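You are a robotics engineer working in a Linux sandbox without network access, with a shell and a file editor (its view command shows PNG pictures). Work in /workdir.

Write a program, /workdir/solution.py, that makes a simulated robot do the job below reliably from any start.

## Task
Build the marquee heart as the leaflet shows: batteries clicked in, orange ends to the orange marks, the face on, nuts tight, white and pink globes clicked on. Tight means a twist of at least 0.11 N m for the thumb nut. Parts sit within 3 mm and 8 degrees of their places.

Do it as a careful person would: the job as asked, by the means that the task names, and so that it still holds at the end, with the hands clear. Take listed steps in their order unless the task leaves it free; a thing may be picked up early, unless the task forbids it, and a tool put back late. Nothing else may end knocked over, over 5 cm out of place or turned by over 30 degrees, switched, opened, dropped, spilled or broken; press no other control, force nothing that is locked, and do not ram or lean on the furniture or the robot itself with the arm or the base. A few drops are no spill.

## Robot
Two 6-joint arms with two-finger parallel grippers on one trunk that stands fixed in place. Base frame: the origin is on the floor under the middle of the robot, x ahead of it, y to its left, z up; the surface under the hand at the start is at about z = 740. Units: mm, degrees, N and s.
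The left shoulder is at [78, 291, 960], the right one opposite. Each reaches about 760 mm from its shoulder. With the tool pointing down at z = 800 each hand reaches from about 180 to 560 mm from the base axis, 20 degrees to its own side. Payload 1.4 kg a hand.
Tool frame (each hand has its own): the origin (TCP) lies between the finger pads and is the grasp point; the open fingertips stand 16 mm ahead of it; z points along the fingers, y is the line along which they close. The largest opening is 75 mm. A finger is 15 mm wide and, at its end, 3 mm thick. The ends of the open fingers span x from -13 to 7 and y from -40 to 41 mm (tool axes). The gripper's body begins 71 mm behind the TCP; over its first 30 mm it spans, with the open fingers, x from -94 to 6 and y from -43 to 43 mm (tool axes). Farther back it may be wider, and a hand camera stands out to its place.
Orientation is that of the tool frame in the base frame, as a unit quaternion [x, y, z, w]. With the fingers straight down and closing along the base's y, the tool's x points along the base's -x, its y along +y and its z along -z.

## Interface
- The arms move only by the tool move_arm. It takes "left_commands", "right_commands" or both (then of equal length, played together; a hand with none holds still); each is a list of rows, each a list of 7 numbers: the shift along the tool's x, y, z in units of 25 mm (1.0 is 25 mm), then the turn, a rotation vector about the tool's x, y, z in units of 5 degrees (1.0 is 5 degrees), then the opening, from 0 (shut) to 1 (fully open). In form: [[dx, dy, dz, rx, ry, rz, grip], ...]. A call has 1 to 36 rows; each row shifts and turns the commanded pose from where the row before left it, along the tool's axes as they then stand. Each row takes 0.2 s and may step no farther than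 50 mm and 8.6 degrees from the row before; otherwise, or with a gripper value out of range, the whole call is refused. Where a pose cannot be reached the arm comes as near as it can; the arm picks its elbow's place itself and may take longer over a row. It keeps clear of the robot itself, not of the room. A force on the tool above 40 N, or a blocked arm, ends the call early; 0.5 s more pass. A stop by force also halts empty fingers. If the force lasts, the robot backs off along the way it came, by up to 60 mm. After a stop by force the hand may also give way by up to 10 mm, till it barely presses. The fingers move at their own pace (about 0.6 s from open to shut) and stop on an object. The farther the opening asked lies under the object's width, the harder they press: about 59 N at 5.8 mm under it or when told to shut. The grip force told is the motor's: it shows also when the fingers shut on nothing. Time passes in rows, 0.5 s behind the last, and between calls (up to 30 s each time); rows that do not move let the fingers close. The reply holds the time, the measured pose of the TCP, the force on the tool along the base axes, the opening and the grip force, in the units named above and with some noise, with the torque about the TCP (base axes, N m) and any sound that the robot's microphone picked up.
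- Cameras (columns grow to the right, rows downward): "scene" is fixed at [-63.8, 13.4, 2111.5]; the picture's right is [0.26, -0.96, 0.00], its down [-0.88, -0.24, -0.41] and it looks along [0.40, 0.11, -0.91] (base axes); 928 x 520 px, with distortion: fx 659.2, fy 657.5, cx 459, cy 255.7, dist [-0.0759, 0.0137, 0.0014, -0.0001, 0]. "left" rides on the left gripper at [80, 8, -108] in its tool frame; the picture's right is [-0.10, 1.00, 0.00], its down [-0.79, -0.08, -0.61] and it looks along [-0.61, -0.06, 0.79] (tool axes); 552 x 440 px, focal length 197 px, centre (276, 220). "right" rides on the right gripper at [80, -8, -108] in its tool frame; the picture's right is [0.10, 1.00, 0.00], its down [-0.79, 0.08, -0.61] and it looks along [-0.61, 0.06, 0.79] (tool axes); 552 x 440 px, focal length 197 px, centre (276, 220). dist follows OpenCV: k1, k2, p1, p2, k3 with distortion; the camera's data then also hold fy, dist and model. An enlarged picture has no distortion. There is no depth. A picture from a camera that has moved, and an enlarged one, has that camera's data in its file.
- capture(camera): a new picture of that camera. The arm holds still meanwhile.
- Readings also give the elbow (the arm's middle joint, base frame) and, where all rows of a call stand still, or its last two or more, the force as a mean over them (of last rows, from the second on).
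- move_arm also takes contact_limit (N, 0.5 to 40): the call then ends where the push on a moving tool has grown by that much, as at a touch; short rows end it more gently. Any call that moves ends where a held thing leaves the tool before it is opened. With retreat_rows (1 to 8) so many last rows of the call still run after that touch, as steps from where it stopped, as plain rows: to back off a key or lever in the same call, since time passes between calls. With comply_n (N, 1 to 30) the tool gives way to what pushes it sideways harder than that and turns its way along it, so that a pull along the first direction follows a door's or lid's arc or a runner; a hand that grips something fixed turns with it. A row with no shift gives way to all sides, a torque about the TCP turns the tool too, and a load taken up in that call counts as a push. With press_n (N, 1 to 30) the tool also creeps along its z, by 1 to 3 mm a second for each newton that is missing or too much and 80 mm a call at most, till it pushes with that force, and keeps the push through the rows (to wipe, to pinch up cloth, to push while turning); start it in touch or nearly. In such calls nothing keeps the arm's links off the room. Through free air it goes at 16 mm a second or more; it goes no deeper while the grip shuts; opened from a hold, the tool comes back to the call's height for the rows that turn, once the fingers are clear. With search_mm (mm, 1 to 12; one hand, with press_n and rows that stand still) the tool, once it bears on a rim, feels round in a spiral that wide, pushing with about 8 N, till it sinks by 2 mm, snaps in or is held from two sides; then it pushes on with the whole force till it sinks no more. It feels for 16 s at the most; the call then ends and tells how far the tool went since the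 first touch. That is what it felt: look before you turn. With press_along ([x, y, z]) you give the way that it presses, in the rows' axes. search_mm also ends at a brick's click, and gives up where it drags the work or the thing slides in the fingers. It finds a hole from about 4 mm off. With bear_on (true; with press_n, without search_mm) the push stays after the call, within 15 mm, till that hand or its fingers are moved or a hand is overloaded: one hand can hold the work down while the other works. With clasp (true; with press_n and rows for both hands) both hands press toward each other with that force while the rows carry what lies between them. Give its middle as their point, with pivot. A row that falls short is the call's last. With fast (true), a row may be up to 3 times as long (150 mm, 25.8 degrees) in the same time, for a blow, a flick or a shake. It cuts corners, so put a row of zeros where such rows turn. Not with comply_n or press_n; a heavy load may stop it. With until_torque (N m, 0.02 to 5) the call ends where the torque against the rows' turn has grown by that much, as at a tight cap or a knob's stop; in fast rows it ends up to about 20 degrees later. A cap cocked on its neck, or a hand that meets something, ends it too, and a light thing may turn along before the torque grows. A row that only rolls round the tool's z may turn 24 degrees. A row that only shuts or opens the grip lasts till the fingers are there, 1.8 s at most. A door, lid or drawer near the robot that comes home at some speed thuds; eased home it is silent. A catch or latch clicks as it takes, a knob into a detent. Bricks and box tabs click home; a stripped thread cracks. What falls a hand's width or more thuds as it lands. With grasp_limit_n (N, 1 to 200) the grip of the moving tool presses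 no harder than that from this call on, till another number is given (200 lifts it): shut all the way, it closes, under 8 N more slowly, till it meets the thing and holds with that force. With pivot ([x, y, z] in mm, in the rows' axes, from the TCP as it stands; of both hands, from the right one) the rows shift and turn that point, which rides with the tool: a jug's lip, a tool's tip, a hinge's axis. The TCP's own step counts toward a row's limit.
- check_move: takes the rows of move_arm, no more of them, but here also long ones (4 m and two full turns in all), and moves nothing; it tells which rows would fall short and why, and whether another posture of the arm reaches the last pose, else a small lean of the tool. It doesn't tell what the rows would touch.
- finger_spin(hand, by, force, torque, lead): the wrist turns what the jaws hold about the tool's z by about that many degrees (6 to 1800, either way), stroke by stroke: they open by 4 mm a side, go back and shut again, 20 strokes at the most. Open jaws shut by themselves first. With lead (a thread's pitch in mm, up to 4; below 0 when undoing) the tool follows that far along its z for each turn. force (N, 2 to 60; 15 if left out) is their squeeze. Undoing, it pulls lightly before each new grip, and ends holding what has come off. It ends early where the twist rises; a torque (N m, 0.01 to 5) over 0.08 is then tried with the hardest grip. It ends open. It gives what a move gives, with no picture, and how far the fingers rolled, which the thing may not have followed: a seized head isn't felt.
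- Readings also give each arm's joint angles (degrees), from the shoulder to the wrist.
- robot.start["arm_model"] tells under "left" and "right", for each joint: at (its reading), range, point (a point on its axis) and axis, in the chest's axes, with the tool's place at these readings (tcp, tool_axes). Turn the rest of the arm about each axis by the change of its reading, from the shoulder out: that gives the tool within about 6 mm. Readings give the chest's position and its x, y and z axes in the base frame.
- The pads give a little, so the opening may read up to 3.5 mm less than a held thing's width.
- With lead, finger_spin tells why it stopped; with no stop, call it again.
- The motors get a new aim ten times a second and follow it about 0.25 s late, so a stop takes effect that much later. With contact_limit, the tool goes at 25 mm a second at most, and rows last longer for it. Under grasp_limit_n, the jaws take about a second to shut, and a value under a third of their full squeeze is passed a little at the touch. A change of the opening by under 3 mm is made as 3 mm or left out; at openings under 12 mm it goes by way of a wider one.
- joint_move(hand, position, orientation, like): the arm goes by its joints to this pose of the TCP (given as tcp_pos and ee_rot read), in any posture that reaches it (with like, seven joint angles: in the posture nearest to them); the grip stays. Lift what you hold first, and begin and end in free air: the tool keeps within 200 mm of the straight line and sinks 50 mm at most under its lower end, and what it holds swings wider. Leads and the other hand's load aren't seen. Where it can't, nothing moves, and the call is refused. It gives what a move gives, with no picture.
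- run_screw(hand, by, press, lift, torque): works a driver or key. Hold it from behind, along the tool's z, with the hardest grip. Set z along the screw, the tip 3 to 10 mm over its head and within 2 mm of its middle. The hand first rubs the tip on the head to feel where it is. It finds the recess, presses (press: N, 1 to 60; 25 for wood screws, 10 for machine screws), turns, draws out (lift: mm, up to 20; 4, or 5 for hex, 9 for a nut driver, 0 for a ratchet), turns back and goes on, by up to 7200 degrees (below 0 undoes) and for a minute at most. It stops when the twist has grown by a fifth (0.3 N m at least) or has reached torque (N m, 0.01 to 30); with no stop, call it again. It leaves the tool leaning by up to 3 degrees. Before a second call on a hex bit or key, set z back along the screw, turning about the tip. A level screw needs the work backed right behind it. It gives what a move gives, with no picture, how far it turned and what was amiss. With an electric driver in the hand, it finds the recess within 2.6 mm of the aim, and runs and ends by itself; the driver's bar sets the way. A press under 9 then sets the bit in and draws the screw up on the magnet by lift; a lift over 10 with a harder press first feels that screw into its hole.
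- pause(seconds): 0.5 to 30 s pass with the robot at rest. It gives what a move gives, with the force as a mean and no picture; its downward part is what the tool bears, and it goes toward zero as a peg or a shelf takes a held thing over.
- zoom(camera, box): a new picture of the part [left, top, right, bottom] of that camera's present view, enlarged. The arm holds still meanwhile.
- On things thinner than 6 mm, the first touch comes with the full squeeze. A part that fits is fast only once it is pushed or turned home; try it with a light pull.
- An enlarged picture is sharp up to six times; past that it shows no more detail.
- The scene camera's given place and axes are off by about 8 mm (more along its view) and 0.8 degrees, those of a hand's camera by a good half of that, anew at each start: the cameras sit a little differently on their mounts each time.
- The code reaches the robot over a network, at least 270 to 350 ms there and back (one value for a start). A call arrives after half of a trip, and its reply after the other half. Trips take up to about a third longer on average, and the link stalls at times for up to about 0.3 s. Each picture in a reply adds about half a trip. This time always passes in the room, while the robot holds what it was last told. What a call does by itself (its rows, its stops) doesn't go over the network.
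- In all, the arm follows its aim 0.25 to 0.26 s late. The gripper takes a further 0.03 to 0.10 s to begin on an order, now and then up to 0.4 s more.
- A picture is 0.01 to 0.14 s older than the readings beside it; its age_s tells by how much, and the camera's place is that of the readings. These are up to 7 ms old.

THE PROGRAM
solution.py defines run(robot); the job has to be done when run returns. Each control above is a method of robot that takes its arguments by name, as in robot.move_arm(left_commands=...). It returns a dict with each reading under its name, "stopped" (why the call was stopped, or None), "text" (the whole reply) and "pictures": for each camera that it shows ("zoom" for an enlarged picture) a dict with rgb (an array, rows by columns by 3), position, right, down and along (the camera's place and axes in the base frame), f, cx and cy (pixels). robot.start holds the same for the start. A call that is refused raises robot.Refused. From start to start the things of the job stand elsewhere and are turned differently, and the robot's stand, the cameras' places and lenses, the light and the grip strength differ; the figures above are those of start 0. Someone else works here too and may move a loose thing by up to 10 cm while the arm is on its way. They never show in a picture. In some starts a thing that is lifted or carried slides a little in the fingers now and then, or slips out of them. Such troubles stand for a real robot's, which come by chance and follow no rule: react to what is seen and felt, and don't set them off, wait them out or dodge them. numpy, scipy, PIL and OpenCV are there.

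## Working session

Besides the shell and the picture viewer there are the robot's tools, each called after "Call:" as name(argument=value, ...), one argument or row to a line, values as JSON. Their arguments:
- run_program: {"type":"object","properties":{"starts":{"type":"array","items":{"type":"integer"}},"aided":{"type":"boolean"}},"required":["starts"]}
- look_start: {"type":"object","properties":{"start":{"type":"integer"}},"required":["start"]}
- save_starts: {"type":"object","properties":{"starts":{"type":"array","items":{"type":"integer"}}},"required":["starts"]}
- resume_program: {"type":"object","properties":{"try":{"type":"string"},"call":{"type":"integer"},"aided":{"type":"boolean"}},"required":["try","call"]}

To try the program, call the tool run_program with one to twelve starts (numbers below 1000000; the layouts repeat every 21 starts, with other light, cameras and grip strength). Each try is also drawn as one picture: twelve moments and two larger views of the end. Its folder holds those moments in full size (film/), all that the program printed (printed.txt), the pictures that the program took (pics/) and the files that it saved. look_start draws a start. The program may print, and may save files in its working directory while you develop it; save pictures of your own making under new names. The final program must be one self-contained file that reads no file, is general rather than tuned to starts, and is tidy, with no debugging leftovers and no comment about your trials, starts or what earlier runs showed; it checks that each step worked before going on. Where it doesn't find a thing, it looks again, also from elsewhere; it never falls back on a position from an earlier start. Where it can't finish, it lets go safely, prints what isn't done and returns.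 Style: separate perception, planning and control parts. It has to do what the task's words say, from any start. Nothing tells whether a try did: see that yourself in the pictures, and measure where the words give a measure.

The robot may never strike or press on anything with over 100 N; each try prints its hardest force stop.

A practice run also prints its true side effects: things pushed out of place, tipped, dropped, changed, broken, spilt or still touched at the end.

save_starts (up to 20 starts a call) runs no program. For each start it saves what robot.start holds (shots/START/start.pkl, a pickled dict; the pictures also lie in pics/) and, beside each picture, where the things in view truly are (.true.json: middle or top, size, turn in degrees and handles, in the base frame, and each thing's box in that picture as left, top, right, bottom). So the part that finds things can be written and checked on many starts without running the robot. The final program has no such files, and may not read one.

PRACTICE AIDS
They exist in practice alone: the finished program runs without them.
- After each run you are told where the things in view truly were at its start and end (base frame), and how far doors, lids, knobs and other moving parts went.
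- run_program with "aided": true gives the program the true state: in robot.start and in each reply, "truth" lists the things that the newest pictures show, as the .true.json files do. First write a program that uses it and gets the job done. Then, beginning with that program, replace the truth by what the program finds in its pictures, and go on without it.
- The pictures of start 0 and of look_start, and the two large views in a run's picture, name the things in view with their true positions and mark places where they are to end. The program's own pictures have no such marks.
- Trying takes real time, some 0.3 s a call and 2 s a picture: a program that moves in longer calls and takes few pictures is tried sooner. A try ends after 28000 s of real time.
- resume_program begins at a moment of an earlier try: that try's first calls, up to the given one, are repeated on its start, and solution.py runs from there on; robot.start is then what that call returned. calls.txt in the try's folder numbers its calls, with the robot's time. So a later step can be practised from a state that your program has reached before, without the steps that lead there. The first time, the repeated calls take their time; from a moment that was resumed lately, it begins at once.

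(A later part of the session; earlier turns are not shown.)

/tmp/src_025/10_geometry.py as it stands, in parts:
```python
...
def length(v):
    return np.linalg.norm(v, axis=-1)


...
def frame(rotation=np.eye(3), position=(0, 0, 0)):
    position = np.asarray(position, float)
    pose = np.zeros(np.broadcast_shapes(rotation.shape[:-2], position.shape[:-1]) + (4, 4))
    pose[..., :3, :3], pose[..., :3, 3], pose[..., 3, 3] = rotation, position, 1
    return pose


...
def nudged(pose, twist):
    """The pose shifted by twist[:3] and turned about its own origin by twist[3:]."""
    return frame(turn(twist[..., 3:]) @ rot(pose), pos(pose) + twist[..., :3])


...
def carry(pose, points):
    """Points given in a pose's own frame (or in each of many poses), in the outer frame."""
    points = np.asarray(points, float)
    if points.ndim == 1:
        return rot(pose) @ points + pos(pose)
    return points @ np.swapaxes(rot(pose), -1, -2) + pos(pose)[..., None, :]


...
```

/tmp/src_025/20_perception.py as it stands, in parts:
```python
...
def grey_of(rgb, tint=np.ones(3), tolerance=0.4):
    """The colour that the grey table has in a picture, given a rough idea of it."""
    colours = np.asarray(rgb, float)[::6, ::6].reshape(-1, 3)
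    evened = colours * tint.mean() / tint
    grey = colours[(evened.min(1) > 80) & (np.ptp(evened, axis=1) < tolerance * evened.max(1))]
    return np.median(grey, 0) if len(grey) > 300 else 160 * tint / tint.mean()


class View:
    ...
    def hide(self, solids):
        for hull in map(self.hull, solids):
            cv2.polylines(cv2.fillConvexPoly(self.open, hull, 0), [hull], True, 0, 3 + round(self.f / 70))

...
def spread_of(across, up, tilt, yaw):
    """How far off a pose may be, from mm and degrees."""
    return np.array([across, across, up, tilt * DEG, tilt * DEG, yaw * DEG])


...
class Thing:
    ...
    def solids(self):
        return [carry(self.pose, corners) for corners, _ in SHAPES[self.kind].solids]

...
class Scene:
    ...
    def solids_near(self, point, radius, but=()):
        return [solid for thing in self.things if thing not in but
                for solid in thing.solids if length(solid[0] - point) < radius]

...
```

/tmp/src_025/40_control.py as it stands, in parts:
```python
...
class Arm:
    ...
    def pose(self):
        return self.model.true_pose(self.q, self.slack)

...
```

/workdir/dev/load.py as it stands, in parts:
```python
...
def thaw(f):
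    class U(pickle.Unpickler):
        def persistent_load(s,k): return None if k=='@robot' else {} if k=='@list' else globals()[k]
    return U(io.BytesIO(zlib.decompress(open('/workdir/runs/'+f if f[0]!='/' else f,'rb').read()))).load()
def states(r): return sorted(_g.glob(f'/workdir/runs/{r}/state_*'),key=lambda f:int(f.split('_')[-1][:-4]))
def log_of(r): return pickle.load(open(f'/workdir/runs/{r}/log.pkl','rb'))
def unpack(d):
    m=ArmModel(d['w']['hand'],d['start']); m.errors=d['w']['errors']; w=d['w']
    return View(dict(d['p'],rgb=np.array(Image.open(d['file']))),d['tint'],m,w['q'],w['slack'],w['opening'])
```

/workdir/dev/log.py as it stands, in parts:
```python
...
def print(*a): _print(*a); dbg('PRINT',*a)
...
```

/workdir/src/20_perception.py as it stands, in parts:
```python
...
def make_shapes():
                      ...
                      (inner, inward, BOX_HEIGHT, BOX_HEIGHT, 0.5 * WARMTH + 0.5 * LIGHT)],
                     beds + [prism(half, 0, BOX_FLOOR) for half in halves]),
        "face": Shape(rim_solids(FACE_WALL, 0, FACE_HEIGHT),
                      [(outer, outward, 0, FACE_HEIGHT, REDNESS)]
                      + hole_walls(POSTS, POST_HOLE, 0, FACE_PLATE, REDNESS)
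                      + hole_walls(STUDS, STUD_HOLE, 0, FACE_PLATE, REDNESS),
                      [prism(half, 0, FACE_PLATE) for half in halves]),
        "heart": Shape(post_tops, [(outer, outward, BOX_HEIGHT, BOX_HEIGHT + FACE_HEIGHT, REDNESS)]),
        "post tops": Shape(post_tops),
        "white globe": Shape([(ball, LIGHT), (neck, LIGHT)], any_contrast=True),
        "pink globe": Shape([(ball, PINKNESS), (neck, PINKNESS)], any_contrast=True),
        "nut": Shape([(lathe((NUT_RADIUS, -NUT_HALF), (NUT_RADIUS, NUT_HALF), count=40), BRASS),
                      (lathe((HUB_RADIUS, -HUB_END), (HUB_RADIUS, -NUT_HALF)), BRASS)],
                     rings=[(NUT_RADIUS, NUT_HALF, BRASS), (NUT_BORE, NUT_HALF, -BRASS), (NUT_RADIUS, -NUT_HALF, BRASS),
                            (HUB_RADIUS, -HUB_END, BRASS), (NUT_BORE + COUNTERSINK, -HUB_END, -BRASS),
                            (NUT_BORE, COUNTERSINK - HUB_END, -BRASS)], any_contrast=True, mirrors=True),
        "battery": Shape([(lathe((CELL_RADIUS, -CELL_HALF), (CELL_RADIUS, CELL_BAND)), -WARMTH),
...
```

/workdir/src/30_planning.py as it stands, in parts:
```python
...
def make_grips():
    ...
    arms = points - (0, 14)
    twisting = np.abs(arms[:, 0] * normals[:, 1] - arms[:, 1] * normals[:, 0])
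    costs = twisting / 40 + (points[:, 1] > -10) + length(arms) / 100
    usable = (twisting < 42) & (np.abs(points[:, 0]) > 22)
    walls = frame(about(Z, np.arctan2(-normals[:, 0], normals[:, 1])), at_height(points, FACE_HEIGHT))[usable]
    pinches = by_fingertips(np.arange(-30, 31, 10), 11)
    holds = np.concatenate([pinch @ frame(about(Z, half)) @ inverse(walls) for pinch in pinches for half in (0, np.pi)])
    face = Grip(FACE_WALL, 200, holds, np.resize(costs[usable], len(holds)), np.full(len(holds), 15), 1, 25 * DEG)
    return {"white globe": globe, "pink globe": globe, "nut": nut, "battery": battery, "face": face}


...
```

View /tmp/m.png

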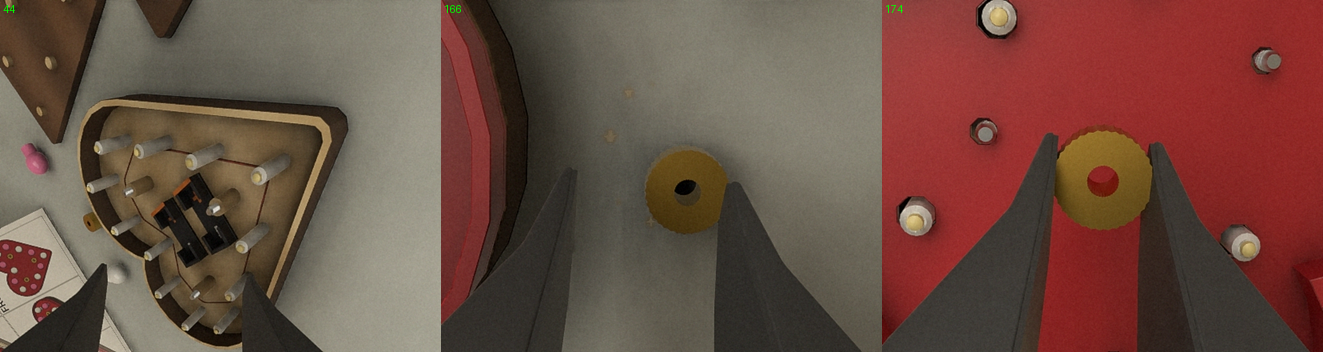

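```bash
cd /workdir; cat dev/nutdata.py; cat > dev/heartdata.py <<'P'
# heart measurements and held-globe looks of the globe steps -> /tmp/heart.pkl, /tmp/held.pkl
exec(open('/workdir/dev/load.py').read())
num=lambda s:np.array(re.findall(r'-?\d+\.?\d*',s),float)
H=[];Gl=[]
for d in sorted(sum((_g.glob(f'/workdir/runs/{b}_*') for b in sys.argv[1:]),[])):
    r=d.split('/')[-1]; L=log_of(r); st=states(r); calls=[int(f.split('_')[-1][:-4]) for f in st]
    files=sorted((f for f in os.listdir(d+'/pics') if f.endswith('.png') and int(f.split('_')[0])>0),key=lambda f:int(f.split('_')[0]))
    idx=np.cumsum([0]+[len(x['reply']['pictures']) for x in L[1:]])
    tint={h:grey_of(np.array(Image.open(f'{d}/pics/000_{h}.png'))) for h in('left','right')}
    start={k:v for k,v in L[0]['reply'].items() if k not in('truth','text')}
    def pack(n):
        (k,p),=L[n]['reply']['pictures'].items(); w=L[n]['view']
        return dict(r=r,n=n,w=w,p=p,file=f'{d}/pics/{files[idx[n-1]]}',tint=tint[w['hand']],start=start)
    step=''; prev=None; first=True
    for l in open(d+'/dbg.txt'):
        if '=====' in l: step=l.split('=====')[1].split('call')[0].strip()
        if 'globe' not in step or not l.startswith('['): continue
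        n=int(num(l)[0])
        if n>1500: break
        if 'measure heart' in l:
            k=np.searchsorted(calls,n)-1; H.append(dict(pack(n),state=st[k],step=step,x=num(l)[1:]))
        if 'fingers 0 ->' in l: prev=None
        if '] hold ' in l:
            x=num(l.split('hold')[1]); Gl.append(dict(pack(n),kind=step[:-2],x=x,prev=prev)); prev=x
pickle.dump(H,open('/tmp/heart.pkl','wb')); pickle.dump(Gl,open('/tmp/held.pkl','wb')); print(len(H),len(Gl))
P
python dev/heartdata.py 024 025
```

```text
# datasets of nut pictures: held (with the hold expected from the pick), lying (refresh) and on the stud (inspect)
exec(open('/workdir/dev/load.py').read())
num=lambda s:np.array(re.findall(r'-?\d+\.?\d*(?:e[-+]\d+)?',s),float)
H,R,I=[],[],[]
def pack(r,L,n):
    e=L[n]; w=e['view']; (k,p),=e['reply']['pictures'].items()
    i=sum(len(x['reply']['pictures']) for x in L[1:n]); return dict(run=r,n=n,p=dict(p),w=w,file=f'/workdir/runs/{r}/pics/{files[i]}',start=L[0]['reply'],tint=tint[w['hand']])
for d in sorted(sum((_g.glob(f'/workdir/runs/{b}_*') for b in sys.argv[1:]),[])):
    r=d.split('/')[-1]; L=log_of(r); step=''; exp=None; last=None; k=0
    files=[f for f in sorted((f for f in os.listdir(d+'/pics') if f.endswith('.png')),key=lambda f:int(f.split('_')[0])) if int(f.split('_')[0])>0]
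    tint={h:grey_of(np.array(Image.open(f'{d}/pics/000_{h}.png'))) for h in ('left','right')}
    for l in open(d+'/dbg.txt'):
        if not l.startswith('['): continue
        n=int(l[1:l.index(']')])
        if '=====' in l: step=l
        if 'nut' not in step: continue
        if 'refresh nut True' in l: v=num(l.split('True')[1]); last=frame_along(v[3:6],v[:3]); R.append((pack(r,L,n),last,v[6]))
        if 'fingers 0 ->' in l and 'move' in L[n-1] and last is not None: exp=inverse(L[n-1]['move']['pose'])@last; k=0; up=last[2,2]
        if '] hold ' in l: v=num(l.split('hold')[1]); H.append((pack(r,L,n),exp,v,k,up)); k+=1
        if '] inspect' in l: I.append((pack(r,L,n),pack(r,L,n-1),num(l.split('inspect')[1])[:6],step))
pickle.dump((H,R,I),open('/tmp/nut.pkl','wb')); print(len(H),len(R),len(I))
499 1681
```

```bash
cd /workdir && cat > /tmp/t21.py <<'P'
exec(open('/workdir/dev/load.py').read())
from dataclasses import replace
H=pickle.load(open('/tmp/heart.pkl','rb'))
H=[h for h in H if 'pink' in h['step']]
H=sorted(H,key=lambda h:h['x'][7]*(h['x'][6]-.4))[:70][int(sys.argv[1])::2]
rng=np.random.default_rng(0)
PINK_ON_RED=np.array([-.3,0,1.])
def old(v,S,pose):
    others=S.solids_near(pos(pose),150,but=[S.box,S.face])
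    seen=fit([v],SHAPES['heart'],pose,spread_of(5,1.5,.3,3),others,(9,6,4,2,1))
    if seen.share>.5: seen.pose=fit([v],SHAPES['post tops'],seen.pose,spread_of(1,.2,.1,.4),others,(2,1)).pose
    return seen
def new(v,S,pose):
    G=[t for t in S.parts if 'globe' in t.kind and t.seat is not None]
    balls=[(carry(t.seat,SHAPES[t.kind].solids[0][0]),WHITE_ON_RED if t.kind[0]=='w' else PINK_ON_RED) for t in G]
    others=S.solids_near(pos(pose),150,but=[S.box,S.face,*G])
    sh=[replace(SHAPES[k],solids=SHAPES[k].solids+balls) for k in('heart','post tops')]
    seen=fit([v],sh[0],pose,spread_of(5,1.5,.3,3),others,(9,6,4,2,1))
    if seen.share>.5: seen.pose=fit([v],sh[1],seen.pose,spread_of(1,.2,.1,.4),others,(2,1)).pose
    return seen
for h in H:
    j=thaw(h['state']); S=j.scene; v=unpack(h); seat=[s for s in j.steps if s.name==h['step']][0].seat
    if h['w']['opening']<27: v.hide(Thing('pink globe',frame(position=carry(v.tool,(-1,0,9)))).bulk)
    else: S.parts.append(Thing('pink globe',S.box.pose@seat,seat=seat))
    out=[]; T=rng.normal(size=(4,6))*spread_of(2,0,0,.5)
    for f in(old,new):
        t0=time.time(); R=[f(v,S,nudged(S.box.pose,t)) for t in T]; P=np.array([pos(s.pose@seat) for s in R])-pos(S.box.pose@seat)
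        out.append(f"{np.median(P,0).round(1)} sp{length(P-np.median(P,0)).max():.1f} q{min(s.share for s in R):.2f} n{R[0].count} {(time.time()-t0)/4:.2f}s".ljust(50))
    print(h['r'][-3:],h['n'],*out,flush=True)
P
export OMP_NUM_THREADS=1; (python /tmp/t21.py 0 > /tmp/a0.txt & python /tmp/t21.py 1 > /tmp/a1.txt; wait); sort /tmp/a0.txt /tmp/a1.txt
```

```text
420 1474 [ 0.2 -0.9 -1. ] sp0.1 q0.86 n106 0.04s            [ 0.  -0.9 -0.5] sp0.0 q0.62 n504 0.05s           
423 1087 [-0.9 -0.3 -0.7] sp0.0 q0.97 n96 0.04s             [-0.7 -0.3 -0.5] sp0.0 q0.76 n304 0.05s           
423 1097 [-0.4  0.   0.1] sp0.0 q0.95 n97 0.03s             [-0.2  0.1  0.4] sp0.0 q0.78 n309 0.05s           
425 1306 [ 0.6  0.1 -3.2] sp0.0 q0.73 n133 0.04s            [ 0.1 -2.2 -1.5] sp0.0 q0.65 n569 0.05s           
428 1388 [-0.9 -0.9 -1. ] sp0.1 q0.85 n88 0.03s             [-1.  -0.8 -0.8] sp0.0 q0.74 n287 0.04s           
428 1397 [-0.5 -0.6 -0.5] sp0.1 q0.85 n99 0.04s             [-0.6 -0.5 -0.3] sp0.0 q0.74 n313 0.05s           
429 1153 [ 0.9 -0.  -2.8] sp1.4 q0.80 n111 0.03s            [ 0.7 -1.2 -1.8] sp0.0 q0.65 n535 0.05s           
432 1037 [ 0.4 -0.8 -1.6] sp0.2 q0.77 n106 0.03s            [-1.3 -0.6 -0.3] sp0.0 q0.79 n357 0.05s           
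432 1046 [ 1.1  0.  -0.6] sp0.1 q0.90 n109 0.04s            [-0.6 -0.4  0.4] sp0.0 q0.79 n436 0.05s           
432 1132 [-2.1 -0.3 -1.2] sp0.0 q0.96 n90 0.04s             [-2.3 -0.3 -0.9] sp0.0 q0.78 n283 0.05s           
432 1141 [-1.4 -0.1 -0.4] sp0.0 q0.96 n102 0.03s            [-1.7 -0.1  0.1] sp0.0 q0.82 n306 0.05s           
432 1213 [-1.2 -0.1 -0.8] sp0.0 q0.97 n100 0.04s            [-1.  -0.3 -0.6] sp0.0 q0.77 n293 0.04s           
432 1222 [-0.3  0.4 -0.1] sp0.0 q0.99 n98 0.04s             [-0.4  0.2  0.3] sp0.0 q0.80 n298 0.05s           
432 1254 [-1.  -0.5 -0.7] sp0.0 q0.96 n104 0.04s            [-1.  -0.5 -0.8] sp0.0 q0.67 n450 0.05s           
432 1341 [ 0.1 -1.  -0.2] sp0.0 q0.88 n117 0.04s            [ 0.1 -0.9  0.1] sp0.0 q0.69 n481 0.05s           
432 1350 [ 1.3 -0.7  0.3] sp0.0 q0.95 n104 0.04s            [ 0.4 -1.5  0.2] sp0.0 q0.72 n562 0.06s           
433 1126 [-1.   0.1 -0.5] sp0.0 q1.00 n94 0.03s             [-0.7 -0.2 -0.6] sp0.0 q0.82 n332 0.05s           
433 1135 [-0.5 -0.2 -0.1] sp0.1 q0.98 n95 0.04s             [-0.8 -0.2  0.3] sp0.0 q0.81 n397 0.05s           
433 1165 [ 0.2 -0.2 -0.9] sp0.0 q0.98 n99 0.04s             [-0.  -0.2 -0.5] sp0.0 q0.84 n262 0.05s           
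433 1379 [-0.6  0.7 -1. ] sp0.0 q0.98 n96 0.03s             [-0.7  0.5 -0.7] sp0.0 q0.85 n273 0.04s           
438 1388 [-0.5  0.2 -0.5] sp0.0 q0.97 n96 0.03s             [-0.2  0.1 -0.5] sp0.0 q0.80 n296 0.04s           
525 1139 [ 0.8  2.4 -0.5] sp0.0 q0.96 n98 0.03s             [ 0.9  2.3 -0.4] sp0.0 q0.75 n323 0.04s           
525 1148 [ 2.5  2.7 -0.5] sp0.0 q0.88 n102 0.03s            [ 2.4  2.6 -0.3] sp0.0 q0.73 n346 0.05s           
525 1324 [-0.1  0.7 -0.5] sp0.0 q0.94 n82 0.04s             [-0.2  0.6 -0.4] sp0.0 q0.70 n498 0.05s           
525 1333 [ 0.5  0.1 -0.9] sp0.0 q0.94 n86 0.04s             [ 0.1  0.4 -0.6] sp0.0 q0.72 n551 0.06s           
525 1365 [ 0.5 -1.2 -1. ] sp0.2 q0.91 n69 0.03s             [ 0.2 -0.6 -0.7] sp0.0 q0.69 n431 0.05s           
525 1374 [ 1.8 -1.7 -0.6] sp0.3 q0.92 n73 0.03s             [ 1.7 -0.8 -0.3] sp0.0 q0.74 n412 0.05s           
526 1136 [ 0.1 -0.3  0.3] sp0.0 q0.98 n97 0.03s             [ 0.6 -1.1  0.5] sp0.0 q0.71 n551 0.06s           
527 1262 [-0.5 -0.6 -0.1] sp0.1 q0.94 n106 0.03s            [-0.3 -0.6  0. ] sp0.0 q0.72 n590 0.06s           
527 1309 [ 0.3  1.2 -0.2] sp0.0 q0.92 n100 0.04s            [ 0.5  1.  -0.4] sp0.0 q0.74 n502 0.06s           
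527 1349 [-0.5 -0.7 -1.2] sp0.1 q0.90 n83 0.03s             [-0.6 -0.  -0.8] sp0.0 q0.79 n392 0.05s           
527 1358 [-0.3 -1.1 -0.9] sp0.0 q0.96 n100 0.03s            [-0.1 -0.4 -0.5] sp0.0 q0.82 n436 0.06s           
528 1109 [-1.   1.  -0.4] sp0.0 q0.98 n86 0.03s             [-0.9  1.1 -0.2] sp0.0 q0.81 n391 0.05s           
528 1162 [-0.   0.4 -0.6] sp0.0 q0.98 n96 0.03s             [ 0.1  0.4 -0.3] sp0.0 q0.79 n316 0.05s           
528 1243 [ 0.3 -0.5 -0.9] sp0.0 q0.83 n124 0.04s            [ 0.1  0.1 -0.3] sp0.0 q0.70 n422 0.05s           
528 1252 [ 0.5 -0.4 -0.4] sp0.0 q0.88 n117 0.03s            [0.5 0.3 0.3] sp0.0 q0.70 n551 0.05s              
528 1315 [-0.   0.4 -0.6] sp0.0 q0.86 n122 0.04s            [-0.1  0.6 -0.3] sp0.0 q0.67 n492 0.06s           
532 1100 [-0.4 -0.8 -0.3] sp0.0 q0.94 n97 0.03s             [-0.3 -0.8 -0.1] sp0.0 q0.81 n291 0.04s           
532 1208 [-0.7 -0.7 -1. ] sp0.0 q0.85 n125 0.04s            [-0.8 -0.1 -0.3] sp0.0 q0.70 n424 0.05s           
532 1246 [-0.   1.2 -0.2] sp0.0 q0.88 n108 0.03s            [ 0.1  1.1 -0.2] sp0.0 q0.68 n473 0.05s           
532 1255 [1.2 0.2 0. ] sp0.1 q0.95 n101 0.03s               [ 0.3  0.5 -0.1] sp0.0 q0.70 n528 0.06s           
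535 1211 [ 0.5  0.1 -2.6] sp0.0 q0.85 n113 0.04s            [-0.3 -1.2 -0.9] sp0.0 q0.67 n566 0.05s           
535 1220 [-0.4  0.7 -1.7] sp0.0 q0.85 n121 0.04s            [-0.3 -0.6  0.3] sp0.0 q0.67 n611 0.06s           
535 1376 [-0.4  3.  -0.1] sp0.0 q0.85 n106 0.04s            [-0.4  3.1 -0. ] sp0.0 q0.65 n588 0.06s           
540 1139 [-0.2  1.3 -0.4] sp0.0 q0.93 n106 0.03s            [-0.1  1.3 -0.2] sp0.0 q0.90 n273 0.04s           
540 1187 [-0.5  1.6 -0.4] sp0.0 q0.87 n140 0.04s            [-0.2  1.5  0.1] sp0.0 q0.68 n611 0.05s           
540 1227 [ 1.1 -3.7 -0.2] sp0.0 q0.80 n143 0.04s            [ 1.2 -3.5  0.2] sp0.0 q0.70 n556 0.06s           
540 1296 [-0.7  0.9 -0.5] sp0.0 q0.96 n95 0.04s             [-0.7  0.8 -0.2] sp0.0 q0.67 n584 0.06s           
541 1025 [ 0.6 -0.9 -1. ] sp0.0 q0.78 n114 0.03s            [ 0.5 -1.6 -0.3] sp0.0 q0.70 n523 0.05s           
541 1127 [ 0.3 -0.6 -1.3] sp0.0 q0.91 n112 0.04s            [ 0.4  0.1 -0.5] sp0.0 q0.70 n542 0.06s           
541 1155 [-1.1  0.8 -1.2] sp6.6 q0.67 n88 0.03s             [-1.2  0.4 -0.5] sp0.0 q0.68 n584 0.05s           
541 1164 [ 0.7  0.1 -0.1] sp0.0 q0.92 n112 0.03s            [0.1 0.2 0.3] sp0.0 q0.72 n670 0.06s              
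542 1033 [-0.6 -0.5 -0.2] sp0.0 q0.94 n106 0.04s            [-0.7 -0.5  0.2] sp0.0 q0.66 n504 0.05s           
542 1041 [ 0.9 -0.3  0.6] sp0.0 q0.87 n116 0.03s            [ 0.2 -0.7  0.9] sp0.0 q0.71 n590 0.06s           
542 1070 [-0.8  0.1 -1. ] sp0.0 q0.94 n93 0.04s             [-1.1  0.1 -0.6] sp0.0 q0.72 n486 0.05s           
542 1110 [-1.1 -0.5 -1. ] sp0.1 q0.93 n84 0.03s             [-1.3 -0.7 -0.7] sp0.0 q0.74 n400 0.05s           
542 1118 [-1.2 -0.8 -0.3] sp0.0 q0.87 n104 0.03s            [-1.5 -0.9  0.1] sp0.0 q0.73 n463 0.05s           
543 1029 [ 0.3  1.6 -1.8] sp3.2 q0.63 n106 0.03s            [-0.3 -2.1 -0.4] sp0.0 q0.61 n548 0.05s           
543 1035 [ 0.2  2.6 -1.2] sp3.3 q0.66 n99 0.03s             [-0.4 -1.5  0.2] sp0.0 q0.62 n532 0.05s           
543 1041 [-0.3  2.4 -1.2] sp3.2 q0.64 n115 0.03s            [-0.7 -1.5  0. ] sp0.0 q0.62 n544 0.05s           
543 1048 [ 0.1  2.7 -1.1] sp3.5 q0.66 n99 0.03s             [-0.2 -1.4  0.1] sp0.0 q0.62 n538 0.05s           
543 1054 [ 1.   1.4 -1.4] sp2.8 q0.70 n107 0.03s            [ 0.  -2.1  0.1] sp0.0 q0.62 n543 0.05s           
543 1061 [ 0.5  2.  -1.1] sp3.4 q0.64 n110 0.03s            [ 0.2 -2.2  0.2] sp0.0 q0.61 n541 0.05s           
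543 1067 [ 0.4  2.4 -1.1] sp3.4 q0.63 n95 0.03s             [-0.2 -1.7  0.2] sp0.0 q0.61 n531 0.05s           
543 1073 [ 0.9  1.1 -1.3] sp2.9 q0.72 n105 0.03s            [ 0.1 -2.3  0.2] sp0.0 q0.62 n544 0.05s           
543 1130 [-0.4 -1.8 -0.9] sp0.0 q0.96 n98 0.03s             [-0.4 -1.8 -0.7] sp0.0 q0.77 n309 0.05s           
543 1188 [-0.3  0.8 -0.8] sp0.0 q0.89 n117 0.04s            [-0.2  0.8 -0.7] sp0.0 q0.71 n528 0.05s           
543 1197 [-0.5  0.1  0.1] sp0.0 q0.72 n141 0.03s            [-0.4  0.2  0.2] sp0.0 q0.75 n572 0.05s           
543 1254 [ 0.2 -0.  -0.8] sp0.0 q0.92 n109 0.04s            [-0.2 -0.6  0. ] sp0.0 q0.64 n587 0.06s           
544 1114 [-0.1  0.3 -0.1] sp0.0 q0.98 n99 0.03s             [-0.2  0.3 -0. ] sp0.0 q0.82 n423 0.05s           
```

```bash
cd /workdir && wc -l src/* && cat tools/rep.py
```

```text
   344 src/10_geometry.py
   679 src/20_perception.py
   418 src/30_planning.py
   143 src/40_control.py
   599 src/50_job.py
  2183 total
def edit(path,*pairs):
    path='/workdir/'+path; s=open(path).read()
    for a,b in zip(pairs[::2],pairs[1::2]):
        if isinstance(a,tuple):
            i=s.index(a[0]); j=s.index(a[1],i+1) if a[1] else len(s); s=s[:i]+b+s[j:]
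        else:
            assert s.count(a)==1,(s.count(a),a); s=s.replace(a,b)
    open(path,'w').write(s)
G,PE,PL,C,J=['src/'+n+'.py' for n in '10_geometry 20_perception 30_planning 40_control 50_job'.split()]
```

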